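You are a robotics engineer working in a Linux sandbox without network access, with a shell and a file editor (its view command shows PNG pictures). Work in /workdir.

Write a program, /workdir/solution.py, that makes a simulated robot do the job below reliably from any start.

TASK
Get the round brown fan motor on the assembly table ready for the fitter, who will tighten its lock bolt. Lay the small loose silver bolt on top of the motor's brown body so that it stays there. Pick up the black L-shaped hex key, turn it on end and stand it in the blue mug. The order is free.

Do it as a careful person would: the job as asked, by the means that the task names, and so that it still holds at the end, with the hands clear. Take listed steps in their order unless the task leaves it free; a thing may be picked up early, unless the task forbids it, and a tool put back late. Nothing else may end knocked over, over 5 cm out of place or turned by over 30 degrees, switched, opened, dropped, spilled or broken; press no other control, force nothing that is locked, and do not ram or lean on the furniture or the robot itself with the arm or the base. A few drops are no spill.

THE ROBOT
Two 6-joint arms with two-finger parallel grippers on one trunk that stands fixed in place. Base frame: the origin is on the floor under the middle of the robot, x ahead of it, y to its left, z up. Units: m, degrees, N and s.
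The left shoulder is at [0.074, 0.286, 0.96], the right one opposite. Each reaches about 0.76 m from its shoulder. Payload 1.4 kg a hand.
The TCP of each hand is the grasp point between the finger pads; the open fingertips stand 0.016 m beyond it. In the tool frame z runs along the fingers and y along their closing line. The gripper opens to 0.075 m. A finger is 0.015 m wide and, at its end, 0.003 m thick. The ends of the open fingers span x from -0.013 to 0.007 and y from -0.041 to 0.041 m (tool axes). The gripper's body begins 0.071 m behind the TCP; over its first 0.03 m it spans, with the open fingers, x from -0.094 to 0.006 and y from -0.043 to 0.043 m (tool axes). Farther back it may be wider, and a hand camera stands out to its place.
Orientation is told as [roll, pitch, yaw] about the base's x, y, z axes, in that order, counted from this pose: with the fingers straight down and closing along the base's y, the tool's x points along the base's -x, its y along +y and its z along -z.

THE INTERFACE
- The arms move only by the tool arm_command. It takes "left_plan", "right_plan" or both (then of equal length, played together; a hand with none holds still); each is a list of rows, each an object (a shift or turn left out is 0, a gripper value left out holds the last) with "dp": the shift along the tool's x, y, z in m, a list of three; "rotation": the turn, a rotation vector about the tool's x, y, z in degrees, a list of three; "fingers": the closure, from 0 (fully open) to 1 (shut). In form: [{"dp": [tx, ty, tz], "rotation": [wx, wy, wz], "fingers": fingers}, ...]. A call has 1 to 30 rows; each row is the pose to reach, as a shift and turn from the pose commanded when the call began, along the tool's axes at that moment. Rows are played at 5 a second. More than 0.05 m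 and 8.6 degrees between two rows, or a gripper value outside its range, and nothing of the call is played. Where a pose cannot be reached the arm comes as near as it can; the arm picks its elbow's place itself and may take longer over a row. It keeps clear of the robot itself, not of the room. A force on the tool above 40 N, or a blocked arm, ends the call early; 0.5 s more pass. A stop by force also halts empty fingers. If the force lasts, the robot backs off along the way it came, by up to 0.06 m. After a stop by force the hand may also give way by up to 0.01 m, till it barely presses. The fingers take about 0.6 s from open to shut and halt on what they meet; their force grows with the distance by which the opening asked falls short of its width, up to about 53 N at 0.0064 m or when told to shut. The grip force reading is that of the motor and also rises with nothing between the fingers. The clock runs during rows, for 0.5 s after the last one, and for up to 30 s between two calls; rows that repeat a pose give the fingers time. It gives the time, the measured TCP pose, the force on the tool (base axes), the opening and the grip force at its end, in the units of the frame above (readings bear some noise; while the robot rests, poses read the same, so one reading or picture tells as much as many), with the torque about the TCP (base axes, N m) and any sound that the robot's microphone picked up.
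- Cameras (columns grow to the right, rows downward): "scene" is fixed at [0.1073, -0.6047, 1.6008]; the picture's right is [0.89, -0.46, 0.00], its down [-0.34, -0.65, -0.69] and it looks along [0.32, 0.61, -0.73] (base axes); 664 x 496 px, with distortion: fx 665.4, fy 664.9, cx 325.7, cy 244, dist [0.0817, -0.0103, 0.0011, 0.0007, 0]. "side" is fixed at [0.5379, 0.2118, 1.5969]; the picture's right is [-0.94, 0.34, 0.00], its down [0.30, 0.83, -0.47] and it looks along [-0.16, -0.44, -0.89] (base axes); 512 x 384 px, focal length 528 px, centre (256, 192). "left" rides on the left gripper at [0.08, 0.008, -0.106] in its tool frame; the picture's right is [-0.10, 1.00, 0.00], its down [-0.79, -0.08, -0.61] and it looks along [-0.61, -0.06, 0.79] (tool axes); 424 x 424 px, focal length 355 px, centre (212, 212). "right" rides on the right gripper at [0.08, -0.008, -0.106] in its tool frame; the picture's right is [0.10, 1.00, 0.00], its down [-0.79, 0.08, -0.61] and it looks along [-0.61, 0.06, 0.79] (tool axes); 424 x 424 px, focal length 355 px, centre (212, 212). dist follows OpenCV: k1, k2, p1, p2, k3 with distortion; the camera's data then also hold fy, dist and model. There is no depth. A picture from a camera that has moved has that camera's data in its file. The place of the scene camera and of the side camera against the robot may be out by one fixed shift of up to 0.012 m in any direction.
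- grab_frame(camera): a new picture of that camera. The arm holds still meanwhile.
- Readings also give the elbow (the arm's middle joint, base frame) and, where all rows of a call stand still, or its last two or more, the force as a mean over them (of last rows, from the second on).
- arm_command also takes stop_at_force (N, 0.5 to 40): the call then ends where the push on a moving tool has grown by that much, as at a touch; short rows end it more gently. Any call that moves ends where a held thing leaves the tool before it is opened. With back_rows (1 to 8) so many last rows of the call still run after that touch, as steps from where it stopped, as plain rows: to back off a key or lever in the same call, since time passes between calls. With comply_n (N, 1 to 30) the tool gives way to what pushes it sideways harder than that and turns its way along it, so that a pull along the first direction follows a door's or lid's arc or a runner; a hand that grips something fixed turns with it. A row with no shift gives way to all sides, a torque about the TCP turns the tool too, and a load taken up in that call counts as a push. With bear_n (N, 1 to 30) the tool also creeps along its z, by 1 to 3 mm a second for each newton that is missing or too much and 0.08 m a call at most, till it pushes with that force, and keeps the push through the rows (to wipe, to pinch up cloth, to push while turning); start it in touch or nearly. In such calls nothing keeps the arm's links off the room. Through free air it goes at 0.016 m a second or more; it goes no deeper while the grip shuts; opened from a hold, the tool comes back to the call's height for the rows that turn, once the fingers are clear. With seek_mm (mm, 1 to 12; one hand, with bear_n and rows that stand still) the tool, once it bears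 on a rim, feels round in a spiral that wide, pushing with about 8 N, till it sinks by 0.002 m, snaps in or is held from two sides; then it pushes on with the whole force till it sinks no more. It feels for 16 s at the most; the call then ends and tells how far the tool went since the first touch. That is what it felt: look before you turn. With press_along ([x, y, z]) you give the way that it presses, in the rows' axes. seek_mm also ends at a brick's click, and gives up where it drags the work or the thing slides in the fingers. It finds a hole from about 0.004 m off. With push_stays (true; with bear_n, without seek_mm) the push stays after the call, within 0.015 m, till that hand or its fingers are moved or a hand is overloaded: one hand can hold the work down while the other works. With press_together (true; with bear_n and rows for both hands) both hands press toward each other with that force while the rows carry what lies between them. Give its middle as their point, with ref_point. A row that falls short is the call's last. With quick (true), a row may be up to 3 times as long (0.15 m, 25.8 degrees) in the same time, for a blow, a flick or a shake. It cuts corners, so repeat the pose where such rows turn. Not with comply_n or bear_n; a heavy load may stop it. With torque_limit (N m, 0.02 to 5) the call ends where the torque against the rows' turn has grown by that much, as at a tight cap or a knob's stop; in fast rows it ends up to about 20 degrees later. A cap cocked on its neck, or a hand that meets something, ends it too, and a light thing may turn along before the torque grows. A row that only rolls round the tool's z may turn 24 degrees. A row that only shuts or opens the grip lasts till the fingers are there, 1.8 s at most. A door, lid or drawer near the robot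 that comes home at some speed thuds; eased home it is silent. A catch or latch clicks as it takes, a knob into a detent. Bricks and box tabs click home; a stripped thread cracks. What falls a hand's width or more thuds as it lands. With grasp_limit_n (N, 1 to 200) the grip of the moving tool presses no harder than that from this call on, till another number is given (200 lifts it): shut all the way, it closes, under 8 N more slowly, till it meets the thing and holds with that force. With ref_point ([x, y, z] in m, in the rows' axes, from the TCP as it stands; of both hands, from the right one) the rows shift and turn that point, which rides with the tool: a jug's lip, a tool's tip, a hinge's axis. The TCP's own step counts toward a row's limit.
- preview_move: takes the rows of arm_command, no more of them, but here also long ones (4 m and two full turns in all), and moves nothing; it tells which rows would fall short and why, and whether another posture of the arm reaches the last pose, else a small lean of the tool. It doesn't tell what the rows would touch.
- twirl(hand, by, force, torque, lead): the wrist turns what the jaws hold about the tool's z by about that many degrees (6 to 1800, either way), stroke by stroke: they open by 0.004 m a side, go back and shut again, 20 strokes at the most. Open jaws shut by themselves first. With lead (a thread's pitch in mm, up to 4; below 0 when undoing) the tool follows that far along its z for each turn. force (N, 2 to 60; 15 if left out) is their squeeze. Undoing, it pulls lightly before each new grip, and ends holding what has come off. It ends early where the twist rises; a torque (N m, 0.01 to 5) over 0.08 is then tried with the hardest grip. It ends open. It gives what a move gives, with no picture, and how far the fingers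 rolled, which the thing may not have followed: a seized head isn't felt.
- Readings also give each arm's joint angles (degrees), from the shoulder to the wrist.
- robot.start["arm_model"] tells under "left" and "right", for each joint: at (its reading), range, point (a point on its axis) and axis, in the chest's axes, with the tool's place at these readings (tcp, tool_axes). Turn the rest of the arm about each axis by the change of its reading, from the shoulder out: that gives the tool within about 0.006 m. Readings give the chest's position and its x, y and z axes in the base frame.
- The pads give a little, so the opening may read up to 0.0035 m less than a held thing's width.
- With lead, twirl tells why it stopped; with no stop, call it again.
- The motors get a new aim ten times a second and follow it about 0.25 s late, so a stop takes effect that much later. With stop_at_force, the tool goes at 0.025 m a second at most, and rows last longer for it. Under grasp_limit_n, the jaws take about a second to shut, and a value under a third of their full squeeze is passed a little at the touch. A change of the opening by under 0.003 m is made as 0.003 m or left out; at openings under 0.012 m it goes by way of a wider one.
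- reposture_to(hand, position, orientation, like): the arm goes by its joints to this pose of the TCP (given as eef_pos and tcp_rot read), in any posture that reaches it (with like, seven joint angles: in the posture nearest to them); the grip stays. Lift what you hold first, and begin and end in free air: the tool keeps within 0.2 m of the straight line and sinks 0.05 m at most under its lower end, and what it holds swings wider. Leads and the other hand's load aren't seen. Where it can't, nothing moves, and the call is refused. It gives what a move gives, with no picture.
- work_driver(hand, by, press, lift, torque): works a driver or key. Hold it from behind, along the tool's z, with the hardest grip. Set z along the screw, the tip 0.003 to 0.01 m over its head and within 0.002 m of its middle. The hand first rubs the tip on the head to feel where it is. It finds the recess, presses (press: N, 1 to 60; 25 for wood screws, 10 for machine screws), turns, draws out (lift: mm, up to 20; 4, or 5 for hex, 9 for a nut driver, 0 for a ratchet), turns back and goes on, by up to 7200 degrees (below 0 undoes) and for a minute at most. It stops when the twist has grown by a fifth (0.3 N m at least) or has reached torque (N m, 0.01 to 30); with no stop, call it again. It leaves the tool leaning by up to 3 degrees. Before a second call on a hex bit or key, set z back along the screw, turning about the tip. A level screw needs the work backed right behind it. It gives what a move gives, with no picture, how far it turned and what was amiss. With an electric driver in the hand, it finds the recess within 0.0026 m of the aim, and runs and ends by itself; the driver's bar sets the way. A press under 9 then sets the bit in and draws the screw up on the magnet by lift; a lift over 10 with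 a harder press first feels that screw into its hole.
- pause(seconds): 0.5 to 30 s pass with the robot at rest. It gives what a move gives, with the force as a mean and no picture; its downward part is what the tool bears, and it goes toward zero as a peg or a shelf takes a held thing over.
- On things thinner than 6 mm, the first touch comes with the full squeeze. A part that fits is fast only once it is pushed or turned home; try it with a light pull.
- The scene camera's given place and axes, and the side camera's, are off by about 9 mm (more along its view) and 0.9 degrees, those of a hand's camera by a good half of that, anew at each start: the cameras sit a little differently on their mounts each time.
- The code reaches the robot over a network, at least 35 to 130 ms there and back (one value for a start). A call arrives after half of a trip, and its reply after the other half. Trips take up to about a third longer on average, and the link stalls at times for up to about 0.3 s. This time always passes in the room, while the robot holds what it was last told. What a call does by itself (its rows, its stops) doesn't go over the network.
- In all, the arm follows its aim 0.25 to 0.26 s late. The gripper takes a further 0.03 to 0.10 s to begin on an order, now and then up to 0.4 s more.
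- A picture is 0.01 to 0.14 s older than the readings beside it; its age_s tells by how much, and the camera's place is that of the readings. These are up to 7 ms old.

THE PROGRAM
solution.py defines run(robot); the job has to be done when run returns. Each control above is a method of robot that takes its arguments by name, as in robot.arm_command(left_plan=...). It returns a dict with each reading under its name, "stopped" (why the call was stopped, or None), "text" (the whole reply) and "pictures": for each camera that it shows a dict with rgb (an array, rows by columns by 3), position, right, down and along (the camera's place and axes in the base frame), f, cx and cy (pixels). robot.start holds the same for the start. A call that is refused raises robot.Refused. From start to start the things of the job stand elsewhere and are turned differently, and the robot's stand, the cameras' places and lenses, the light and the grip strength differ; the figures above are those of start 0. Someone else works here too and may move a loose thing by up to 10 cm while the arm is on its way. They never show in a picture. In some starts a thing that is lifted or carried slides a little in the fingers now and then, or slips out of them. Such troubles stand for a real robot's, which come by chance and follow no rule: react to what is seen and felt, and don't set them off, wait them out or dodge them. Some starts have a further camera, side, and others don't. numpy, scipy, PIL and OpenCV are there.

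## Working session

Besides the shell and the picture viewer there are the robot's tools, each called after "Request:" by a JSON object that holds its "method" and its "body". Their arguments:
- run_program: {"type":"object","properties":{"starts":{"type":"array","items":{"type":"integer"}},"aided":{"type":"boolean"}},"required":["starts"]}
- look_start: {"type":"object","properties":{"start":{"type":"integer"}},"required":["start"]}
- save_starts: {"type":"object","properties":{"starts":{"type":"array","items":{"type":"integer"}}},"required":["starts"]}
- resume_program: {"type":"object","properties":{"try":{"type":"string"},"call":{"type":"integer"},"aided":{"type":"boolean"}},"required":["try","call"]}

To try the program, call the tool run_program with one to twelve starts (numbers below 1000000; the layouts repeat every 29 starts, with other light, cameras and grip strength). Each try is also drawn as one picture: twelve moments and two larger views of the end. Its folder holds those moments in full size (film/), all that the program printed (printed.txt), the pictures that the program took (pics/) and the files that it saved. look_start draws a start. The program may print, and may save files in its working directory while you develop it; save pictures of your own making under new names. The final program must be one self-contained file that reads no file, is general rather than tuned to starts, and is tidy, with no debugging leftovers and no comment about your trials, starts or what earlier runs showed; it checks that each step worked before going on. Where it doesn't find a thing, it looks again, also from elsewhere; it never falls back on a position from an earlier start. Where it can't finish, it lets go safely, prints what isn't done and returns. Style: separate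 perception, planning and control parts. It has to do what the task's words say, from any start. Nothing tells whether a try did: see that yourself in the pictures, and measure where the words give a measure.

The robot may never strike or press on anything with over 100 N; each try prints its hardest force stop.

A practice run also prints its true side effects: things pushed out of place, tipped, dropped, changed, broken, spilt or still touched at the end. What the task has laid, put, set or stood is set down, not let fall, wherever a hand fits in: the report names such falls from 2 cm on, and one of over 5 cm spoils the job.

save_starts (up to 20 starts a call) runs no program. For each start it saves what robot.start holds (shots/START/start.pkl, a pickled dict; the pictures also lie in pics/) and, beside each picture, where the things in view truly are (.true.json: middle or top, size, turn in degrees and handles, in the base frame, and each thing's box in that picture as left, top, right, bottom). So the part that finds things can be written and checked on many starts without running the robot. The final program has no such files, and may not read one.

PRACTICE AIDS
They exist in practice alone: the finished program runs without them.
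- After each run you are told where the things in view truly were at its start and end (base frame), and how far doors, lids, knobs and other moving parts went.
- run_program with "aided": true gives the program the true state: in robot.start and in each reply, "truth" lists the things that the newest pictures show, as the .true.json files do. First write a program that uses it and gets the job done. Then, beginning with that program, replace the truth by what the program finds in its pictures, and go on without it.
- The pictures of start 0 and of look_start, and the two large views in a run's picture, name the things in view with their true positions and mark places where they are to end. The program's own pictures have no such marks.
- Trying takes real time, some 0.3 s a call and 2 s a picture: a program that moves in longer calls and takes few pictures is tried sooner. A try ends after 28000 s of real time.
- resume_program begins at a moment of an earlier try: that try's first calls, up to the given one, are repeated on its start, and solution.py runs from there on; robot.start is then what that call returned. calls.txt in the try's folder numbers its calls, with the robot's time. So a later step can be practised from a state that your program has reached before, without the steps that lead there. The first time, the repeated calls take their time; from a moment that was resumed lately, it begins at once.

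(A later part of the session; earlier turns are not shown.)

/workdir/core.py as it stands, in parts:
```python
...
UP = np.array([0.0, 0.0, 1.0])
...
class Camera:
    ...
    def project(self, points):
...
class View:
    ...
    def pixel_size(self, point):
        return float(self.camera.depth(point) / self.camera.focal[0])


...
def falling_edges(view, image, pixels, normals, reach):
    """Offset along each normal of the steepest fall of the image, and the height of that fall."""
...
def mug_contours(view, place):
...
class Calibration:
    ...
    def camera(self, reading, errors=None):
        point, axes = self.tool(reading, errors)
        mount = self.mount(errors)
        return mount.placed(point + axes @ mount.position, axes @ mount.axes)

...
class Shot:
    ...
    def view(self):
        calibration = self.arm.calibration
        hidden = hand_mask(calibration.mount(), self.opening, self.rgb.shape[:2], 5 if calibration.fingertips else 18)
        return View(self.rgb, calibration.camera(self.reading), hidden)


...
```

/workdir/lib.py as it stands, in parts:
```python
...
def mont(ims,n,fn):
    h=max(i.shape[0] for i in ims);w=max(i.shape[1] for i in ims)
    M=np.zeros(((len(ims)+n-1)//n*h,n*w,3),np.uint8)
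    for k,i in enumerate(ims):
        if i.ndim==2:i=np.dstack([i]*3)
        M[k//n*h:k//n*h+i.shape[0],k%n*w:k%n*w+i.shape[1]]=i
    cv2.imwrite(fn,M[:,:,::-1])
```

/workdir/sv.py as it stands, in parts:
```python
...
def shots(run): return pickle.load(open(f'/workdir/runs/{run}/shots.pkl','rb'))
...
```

View /workdir/view/a.png

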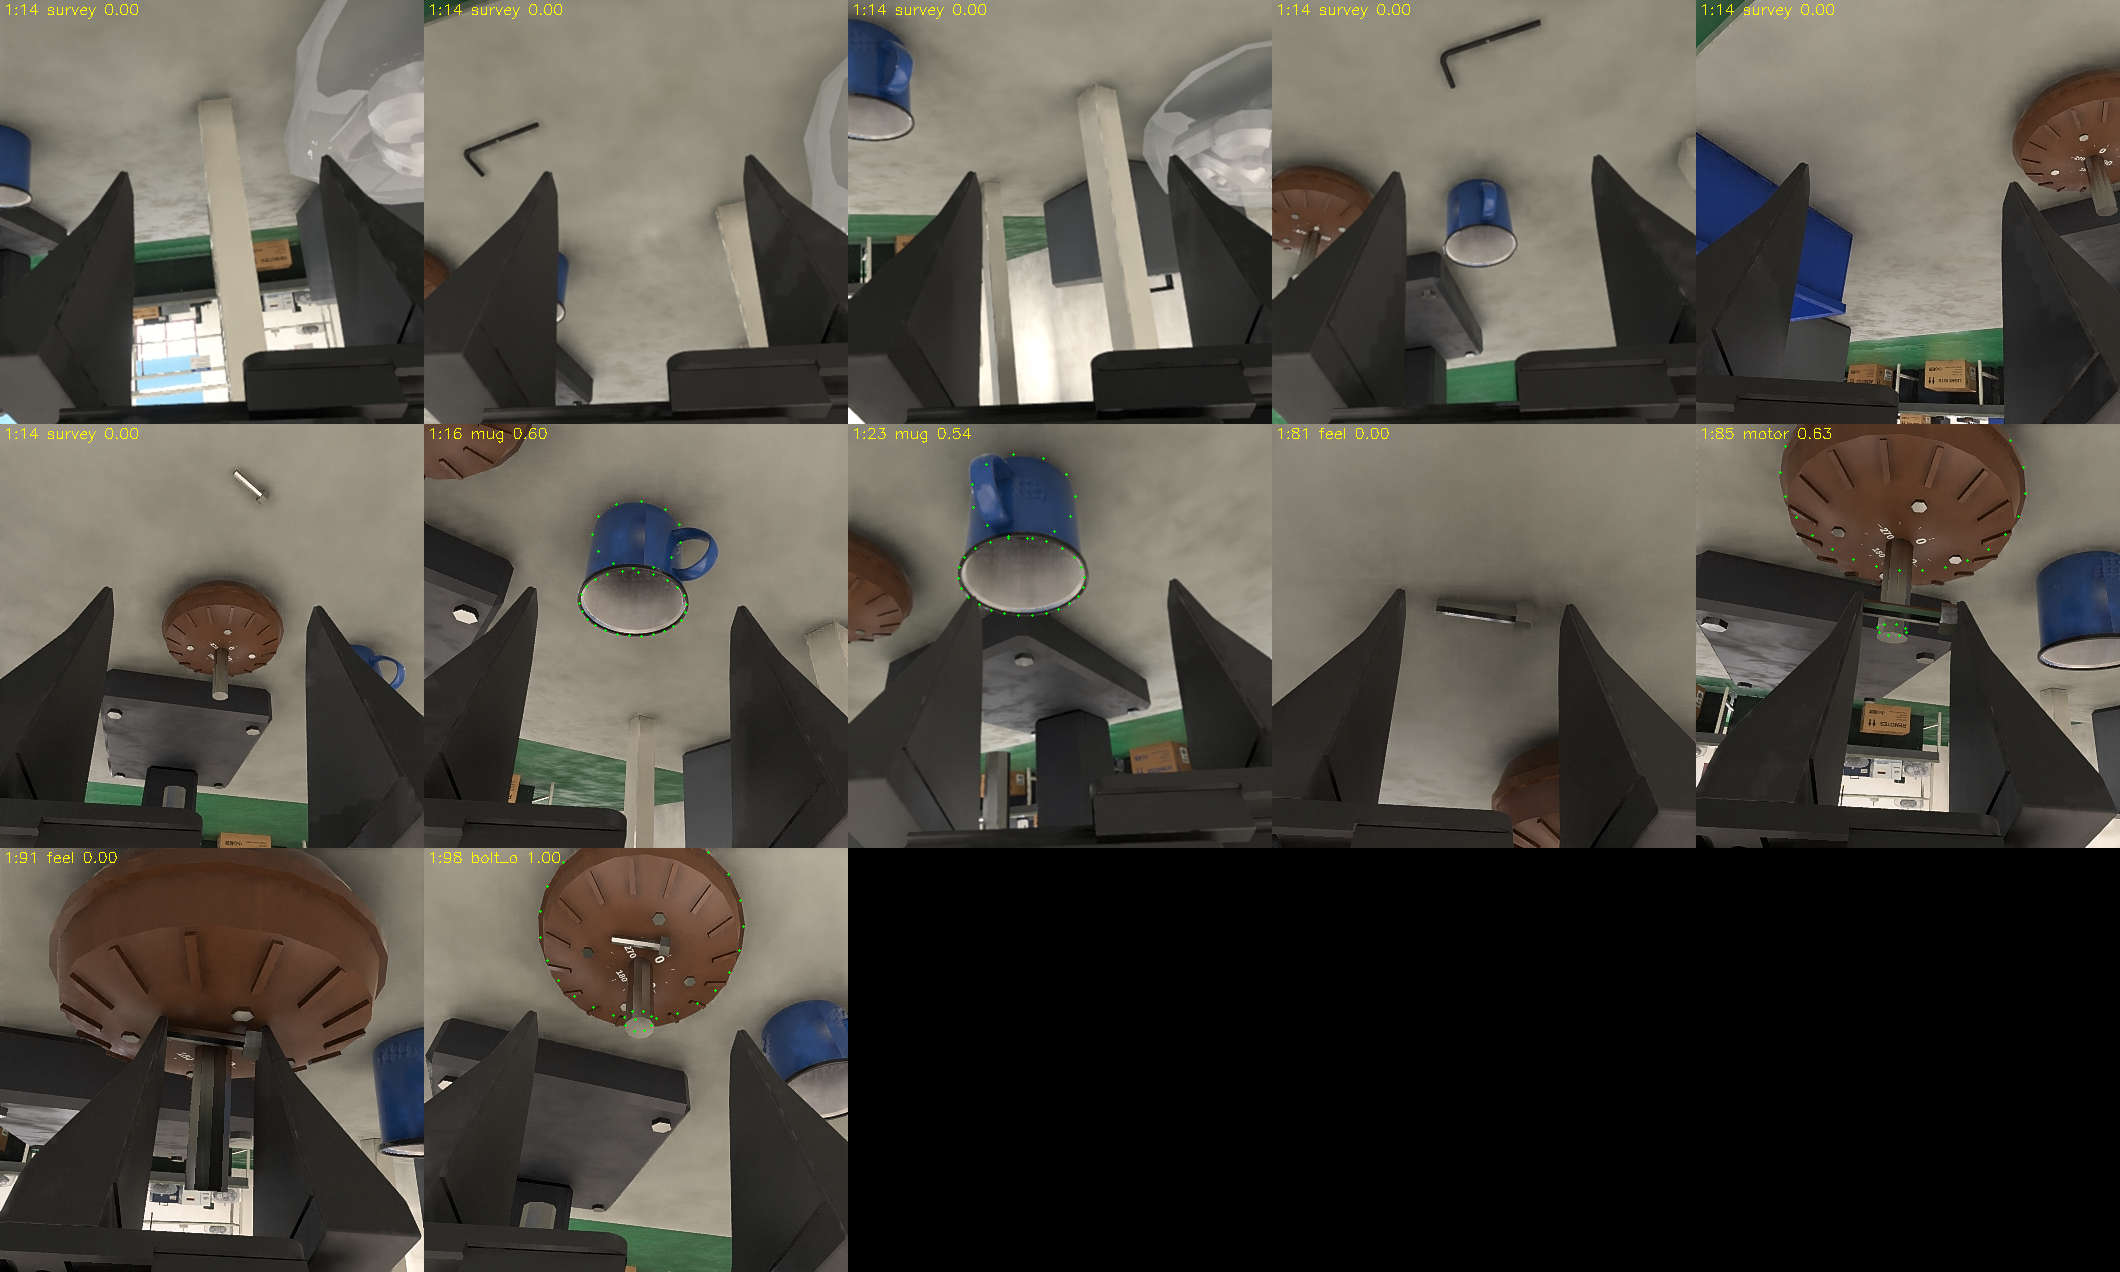

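```bash
cd /workdir && cat > fitdim.py <<'EOF'
import sys,core,sv,lib,pickle
from core import *
from scipy.optimize import minimize
D=[d for r in sys.argv[1:] for d in sv.shots(r) if d['name']=='mug' and d['found']][::2][:14]
V=[sv.view(d) for d in D]; P=[d['found'][0] for d in D]
def setp(x):
    core.MUG_PROFILE=((x[0],0.0),(x[1],x[2]),(x[3],0.072)); core.RIM_BEAD=x[4]; core.RIM_RADIUS=0.043-x[4]; core.RIM_HEIGHT=0.080-x[4]
def res(v,p):
    out=[]
    for c,n,im,least,inset in core.mug_contours(v,p):
        f,fall=falling_edges(v,im,v.camera.project(c)+inset*n,n,4.0); out.append((c-p,f*v.pixel_size(p+UP*.05)*1e3,fall>least,n))
    return out
x=np.array([.037,.040,.008,.0405,.0022]); setp(x)
import matplotlib; matplotlib.use('Agg')
EOF
python3 -c "import matplotlib" ; python3 - <<'EOF'
import sys; sys.path.insert(0,'/workdir')
import sv,lib,cv2,pickle
from core import *
D={d['i']:d for d in sv.shots('008_start1') if d['name']=='mug'}
ims=[]
for i in(16,23):
    d=D[i]; v=sv.view(d); p=d['found'][0]; c=v.camera.project(p+UP*.04); k=5
    M=np.array([[k,0,450-k*c[0]],[0,k,450-k*c[1]]]); im=cv2.warpAffine(d['rgb'],M,(900,900),flags=cv2.INTER_CUBIC)
    for pts,n,img,least,inset in mug_contours(v,p):
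        u=v.camera.project(pts)+inset*n; f,fall=falling_edges(v,img,u,n,5.0)
        for a,b,ok in zip(u,u+n*f[:,None],fall>least):
            cv2.circle(im,tuple((M@np.r_[a,1]).astype(int)),2,(0,255,0),-1)
            if ok: cv2.circle(im,tuple((M@np.r_[b,1]).astype(int)),2,(255,0,0),-1)
    ims.append(im)
lib.mont(ims,2,'view/a.png')
EOF
```

```text
Traceback (most recent call last):
  File "<string>", line 1, in <module>
    import matplotlib
ModuleNotFoundError: No module named 'matplotlib'
```

View /workdir/view/a.png

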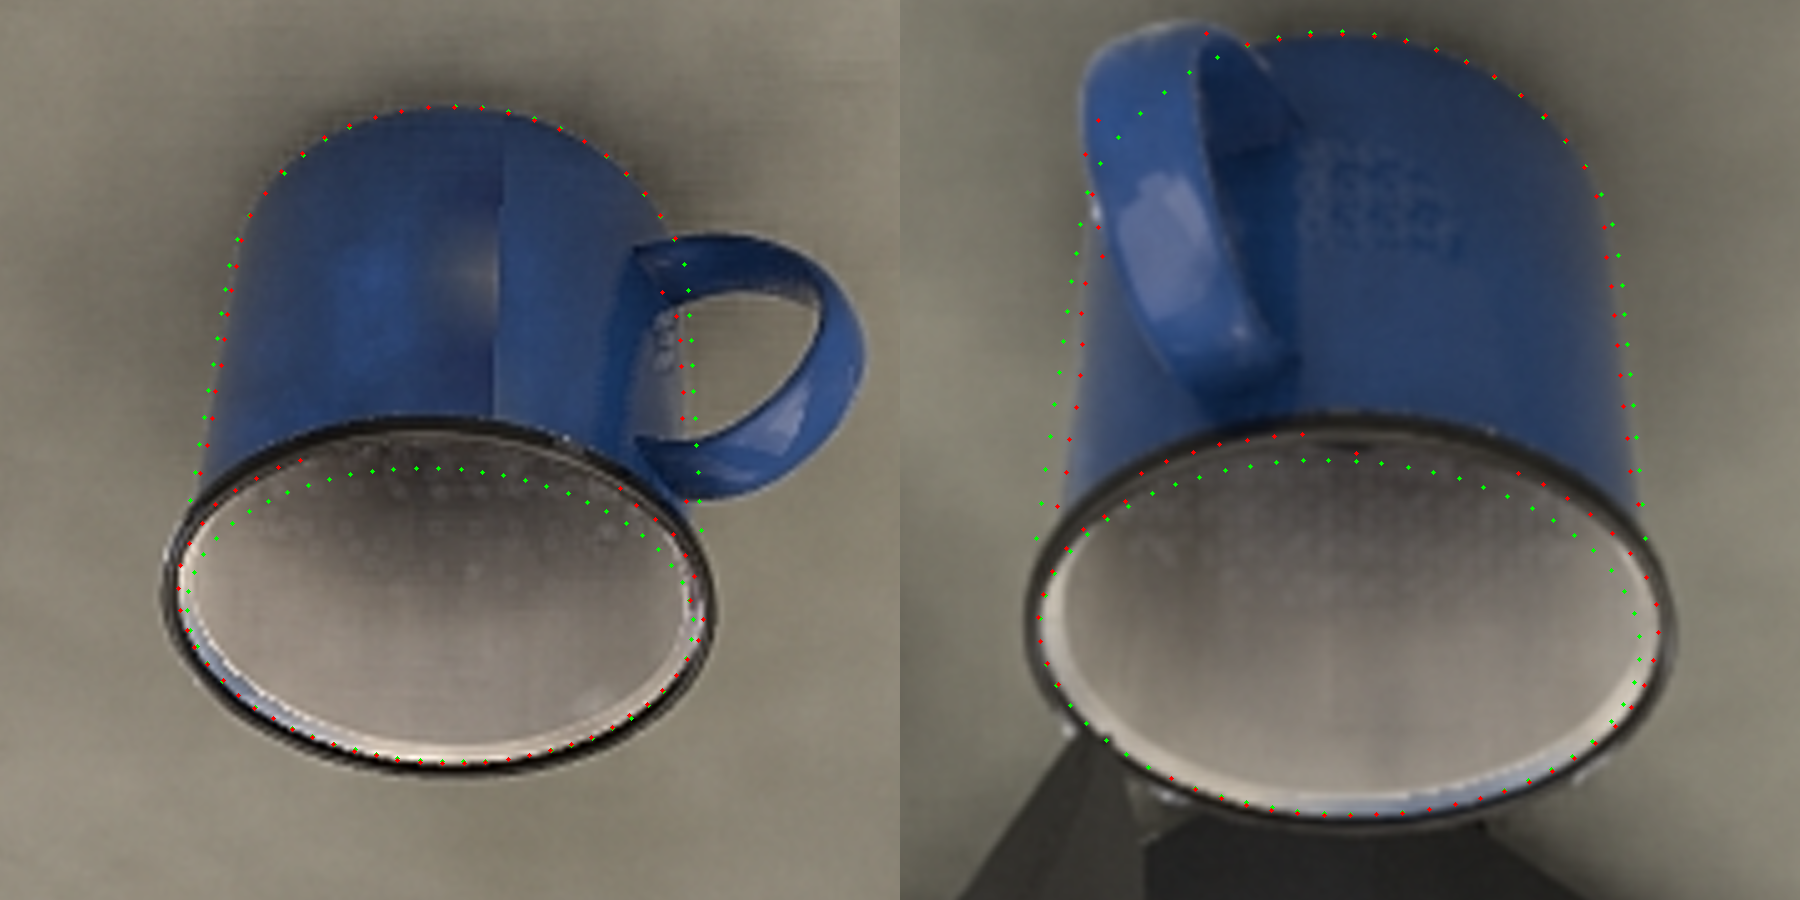

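```bash
cd /workdir && ls && wc -l src/*.py && cat src/00_head.py src/10_geometry.py
```

```text
__pycache__
build.py
cal1.pkl
cal1.py
cal2.py
cal3.py
core.py
cov.py
dev.py
fitdim.py
lg.py
lib.py
mont.py
pics
runs
shots
show_truth.py
solution.py
src
start0
sv.py
t1.py
t2.py
t3.py
t4.py
t5.py
t6.py
t7.py
t8.py
t9.py
tp.py
tpost.py
tv.py
view
   40 src/00_head.py
  191 src/10_geometry.py
  510 src/20_perception.py
  101 src/30_calibration.py
  291 src/40_planning.py
  117 src/50_control.py
  168 src/55_tracking.py
  194 src/60_job.py
   60 src/dev_tail.py
   47 src/x1_tail.py
   76 src/x2_tail.py
   80 src/x3_tail.py
   49 src/xbase.py
 1924 total
"""Lay the loose bolt on the fan motor and stand the hex key in the blue mug.

Parts: geometry, perception, calibration, planning, control and the job itself.
Lengths are in metres and angles in degrees; places are in the base frame.
"""
from dataclasses import dataclass, field, replace

import cv2
import numpy as np
from scipy import ndimage
from scipy.optimize import least_squares
from scipy.spatial import cKDTree
from scipy.spatial.transform import Rotation

# ---------------------------------------------------------------------------
# Dimensions of the things, the table and the hand
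# ---------------------------------------------------------------------------
TABLE_Z = 0.78
WORK_AREA = ((0.22, 0.80), (-0.62, 0.44))       # x and y range that is searched
POST_AREA = ((0.40, 0.80), (0.08, 0.48))

MOTOR_PROFILE = ((0.061, 0.009), (0.0718, 0.0303), (0.0718, 0.0335),
                 (0.0652, 0.050), (0.040, 0.060))  # (radius, height) of the body
MOTOR_RADIUS, MOTOR_HEIGHT, MOTOR_FLAT_RADIUS = 0.073, 0.057, 0.048
SHAFT_RADIUS, SHAFT_HEIGHT = 0.008, 0.115

MUG_PROFILE = ((0.037, 0.001), (0.040, 0.008), (0.0405, 0.070))
MUG_RADIUS, MUG_HEIGHT, MUG_FLOOR = 0.043, 0.080, 0.004
RIM_RADIUS, RIM_HEIGHT, RIM_BEAD = 0.0408, 0.078, 0.0022
MUG_HANDLE_REACH = 0.075

KEY_LONG, KEY_SHORT, KEY_RADIUS = 0.0922, 0.033, 0.0027   # legs from the corner
BOLT_LENGTH, BOLT_HEAD_LENGTH = 0.036, 0.006
BOLT_SHANK_RADIUS, BOLT_HEAD_RADIUS, BOLT_AXIS_HEIGHT = 0.0031, 0.0057, 0.004
POST_SIDE, TOTE_HEIGHT, STORES_HEIGHT = 0.036, 0.145, 0.18
REST_HEIGHT = {"motor": 0.0, "mug": 0.0, "key": KEY_RADIUS, "bolt": BOLT_AXIS_HEIGHT}

FULL_OPENING = 0.075
TIP_Z, TIP_X = 0.016, (-0.004, 0.006)           # end of a finger, tool frame
TIP_HALF_THICKNESS = 0.0017
# ---------------------------------------------------------------------------
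# Geometry
# ---------------------------------------------------------------------------
UP = np.array([0.0, 0.0, 1.0])
FINGERS_DOWN = np.diag([-1.0, 1.0, -1.0])


def turn(vector):
    """Rotation matrix of a rotation vector given in degrees."""
    return cv2.Rodrigues(np.radians(np.asarray(vector, float)))[0]


def turn_of(matrix):
    """Rotation vector, in degrees, of a rotation matrix."""
    return np.degrees(Rotation.from_matrix(matrix).as_rotvec())


def level(angle):
    """Horizontal unit vector (or vectors) at this angle from the base's x."""
    angle = np.radians(angle)
    return np.stack([np.cos(angle), np.sin(angle), np.zeros_like(angle)], -1)


def bearing(vector):
    return float(np.degrees(np.arctan2(vector[1], vector[0])))


def wrap(angle):
    return (angle + 180.0) % 360.0 - 180.0


def gap(a, b):
    """Horizontal distance between two places."""
    return float(np.hypot(a[0] - b[0], a[1] - b[1]))


def tool_axes(yaw, lean):
    """Tool axes with a level closing line; with lean > 0 the fingers point towards yaw."""
    yaw, lean = np.broadcast_arrays(np.asarray(yaw, float), np.radians(lean))
    ahead, sine, cosine = level(yaw), np.sin(lean)[..., None], np.cos(lean)[..., None]
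    return np.stack([-cosine * ahead - sine * UP, level(yaw + 90.0), sine * ahead - cosine * UP], -1)


def ring(radius, height, count=48):
    return level(np.arange(count) * 360.0 / count) * radius + UP * height


def combinations(*choices):
    """Flat arrays that together run through every combination of the choices."""
    return [grid.ravel() for grid in np.meshgrid(*choices, indexing="ij")]


@dataclass
class Pose:
    """A place of the TCP with the yaw and lean of the tool, or an array of such poses."""
    point: np.ndarray
    yaw: float
    lean: float

    @property
    def axes(self):
        return tool_axes(self.yaw, self.lean)

    def __getitem__(self, index):
        return Pose(self.point[index], self.yaw[index], self.lean[index])

    def shifted(self, shift):
        return Pose(self.point + shift, self.yaw, self.lean)

    def raised(self, height):
        return self.shifted(UP * height)

    @staticmethod
    def carrying(tool_point, place, yaw, lean):
        """The pose that brings a point of the tool frame to a place."""
        return Pose(place - np.einsum("...ij,...j->...i", tool_axes(yaw, lean), tool_point), yaw, lean)

    @staticmethod
    def along(waypoints, shift, angle):
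        """Poses on the straight lines from the first waypoint on, at most this far apart."""
        corners = np.array([np.r_[pose.point, pose.yaw, pose.lean] for pose in waypoints])
        steps = []
        for start, end in zip(corners, corners[1:]):
            count = 1 + int(max(np.linalg.norm((end - start)[:3]) / shift, np.linalg.norm((end - start)[3:]) / angle))
            steps.append(np.linspace(start, end, count + 1)[1:])
        steps = np.concatenate(steps)
        return Pose(steps[:, :3], steps[:, 3], steps[:, 4])


class Camera:
    """A pinhole camera; the columns of axes are right, down and along."""

    def __init__(self, position, axes, focal, centre, distortion=None):
        self.position, self.axes = position, axes
        self.focal, self.centre, self.distortion = focal, centre, distortion

    @staticmethod
    def of(picture):
        axes = np.column_stack([picture[name] for name in ("right", "down", "along")])
        return Camera(np.array(picture["position"], float), Rotation.from_matrix(axes).as_matrix(),
                      np.array([picture["f"], picture.get("fy", picture["f"])]),
                      np.array([picture["cx"], picture["cy"]]), picture.get("dist"))

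    def placed(self, position, axes):
        return Camera(position, axes, self.focal, self.centre, self.distortion)

    def depth(self, points):
        return (points - self.position) @ self.axes[:, 2]

    def project(self, points):
        local = (points - self.position) @ self.axes
        depth = np.maximum(local[..., 2], 1e-4)
        x, y = local[..., 0] / depth, local[..., 1] / depth
        if self.distortion is not None:
            k1, k2, p1, p2, k3 = self.distortion
            r = np.minimum(x * x + y * y, 1.0)
            gain = 1 + r * (k1 + r * (k2 + r * k3))
            x, y = (x * gain + 2 * p1 * x * y + p2 * (r + 2 * x * x),
                    y * gain + 2 * p2 * x * y + p1 * (r + 2 * y * y))
        return np.stack([x, y], -1) * self.focal + self.centre


class Posture:
    """An arm's joint angles, and a point and the direction of each joint's axis, for one or many poses."""

    def __init__(self, tcp, joints, pivots, directions, slack):
        self.tcp, self.joints, self.pivots, self.directions, self.slack = tcp, joints, pivots, directions, slack

    def slopes(self):
        """Shift (m) and turn (degrees) of the tool for a degree of each joint."""
        return np.radians(np.cross(self.directions, self.tcp - self.pivots).T), self.directions.T


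class Kinematics:
    """An arm with a swing joint, three parallel joints, a tilt and a roll, solved in closed form."""
    JOINTS = [0, 1, 3, 4, 5, 6]
    LEAST_BEND = 15.0

    def __init__(self, start, hand):
        model, chest = start["arm_model"][hand], np.array(start["chest position"])
        readings, ranges, pivots, directions = (np.array(model[name])[self.JOINTS]
                                                for name in ("at", "range", "point", "axis"))
        tcp, tool = np.array(model["tcp"]), np.array(model["tool_axes"]).T
        wrist = pivots[5] + directions[5] * ((pivots[4] - pivots[5]) @ directions[5])
        self.base, self.wrist = pivots[0] + chest, tool.T @ (wrist - tcp)
        swing = bearing(wrist - pivots[0])
        chain = (np.array([*pivots[1:4], wrist]) - pivots[0]) @ np.column_stack([level(swing), UP])
        self.shoulder, self.links = chain[0], np.linalg.norm(np.diff(chain, axis=0), axis=1)
        angles, _, own_directions = self.solve(tcp + chest, tool)
        signs = np.sign((own_directions * directions).sum(1))
        self.low, self.high = np.sort(angles[:, None] + signs[:, None] * (ranges - readings[:, None])).T
        self.low[2] = max(self.low[2], self.LEAST_BEND)

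    def solve(self, points, axes):
        wrist, along = points + axes @ self.wrist - self.base, axes[..., 2]
        swing = np.degrees(np.arctan2(wrist[..., 1], wrist[..., 0]))
        out, side = level(swing), level(swing + 90.0)

        def link(length, dip):
            return length * (np.cos(dip)[..., None] * out - np.sin(dip)[..., None] * UP)

        def dip_of(vector):
            return np.arctan2(-vector[..., 2], (vector * out).sum(-1))

        upper, fore, last = self.links
        shoulder, hand_dip = self.shoulder[0] * out + self.shoulder[1] * UP, dip_of(along)
        knuckle = wrist - link(last, hand_dip)
        span = np.linalg.norm(knuckle - shoulder, axis=-1)
        bend = np.arccos(np.clip((span ** 2 - upper ** 2 - fore ** 2) / (2 * upper * fore), -1, 1))
        upper_dip = dip_of(knuckle - shoulder) - np.arctan2(fore * np.sin(bend), upper + fore * np.cos(bend))
        sideways = np.einsum("...i,...ij->...j", side, axes)
        angles = np.degrees(np.stack([np.radians(swing), upper_dip, bend, hand_dip - upper_dip - bend,
                                      np.arcsin(np.clip(sideways[..., 2], -1, 1)),
                                      np.arctan2(sideways[..., 0], sideways[..., 1])], -1))
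        pivots = np.stack([0 * wrist, shoulder, shoulder + link(upper, upper_dip), knuckle, wrist, wrist], -2)
        directions = np.stack([0 * side + UP, side, side, side, np.cross(link(1.0, hand_dip), side), along], -2)
        return angles, pivots + self.base, directions

    def facing(self, place):
        """Direction of a place as seen from the arm's base."""
        return bearing(place - self.base)

    def unwound(self, yaw, place):
        """The yaw, by whole turns, nearest to the direction in which the arm reaches."""
        return self.facing(place) + wrap(yaw - self.facing(place))

    def posture(self, points, axes):
        """slack is the angle left to the nearest joint limit; it is negative out of reach."""
        angles, pivots, directions = self.solve(points, axes)
        return Posture(points, angles, pivots, directions,
                       np.minimum(angles - self.low, self.high - angles).min(-1))
```

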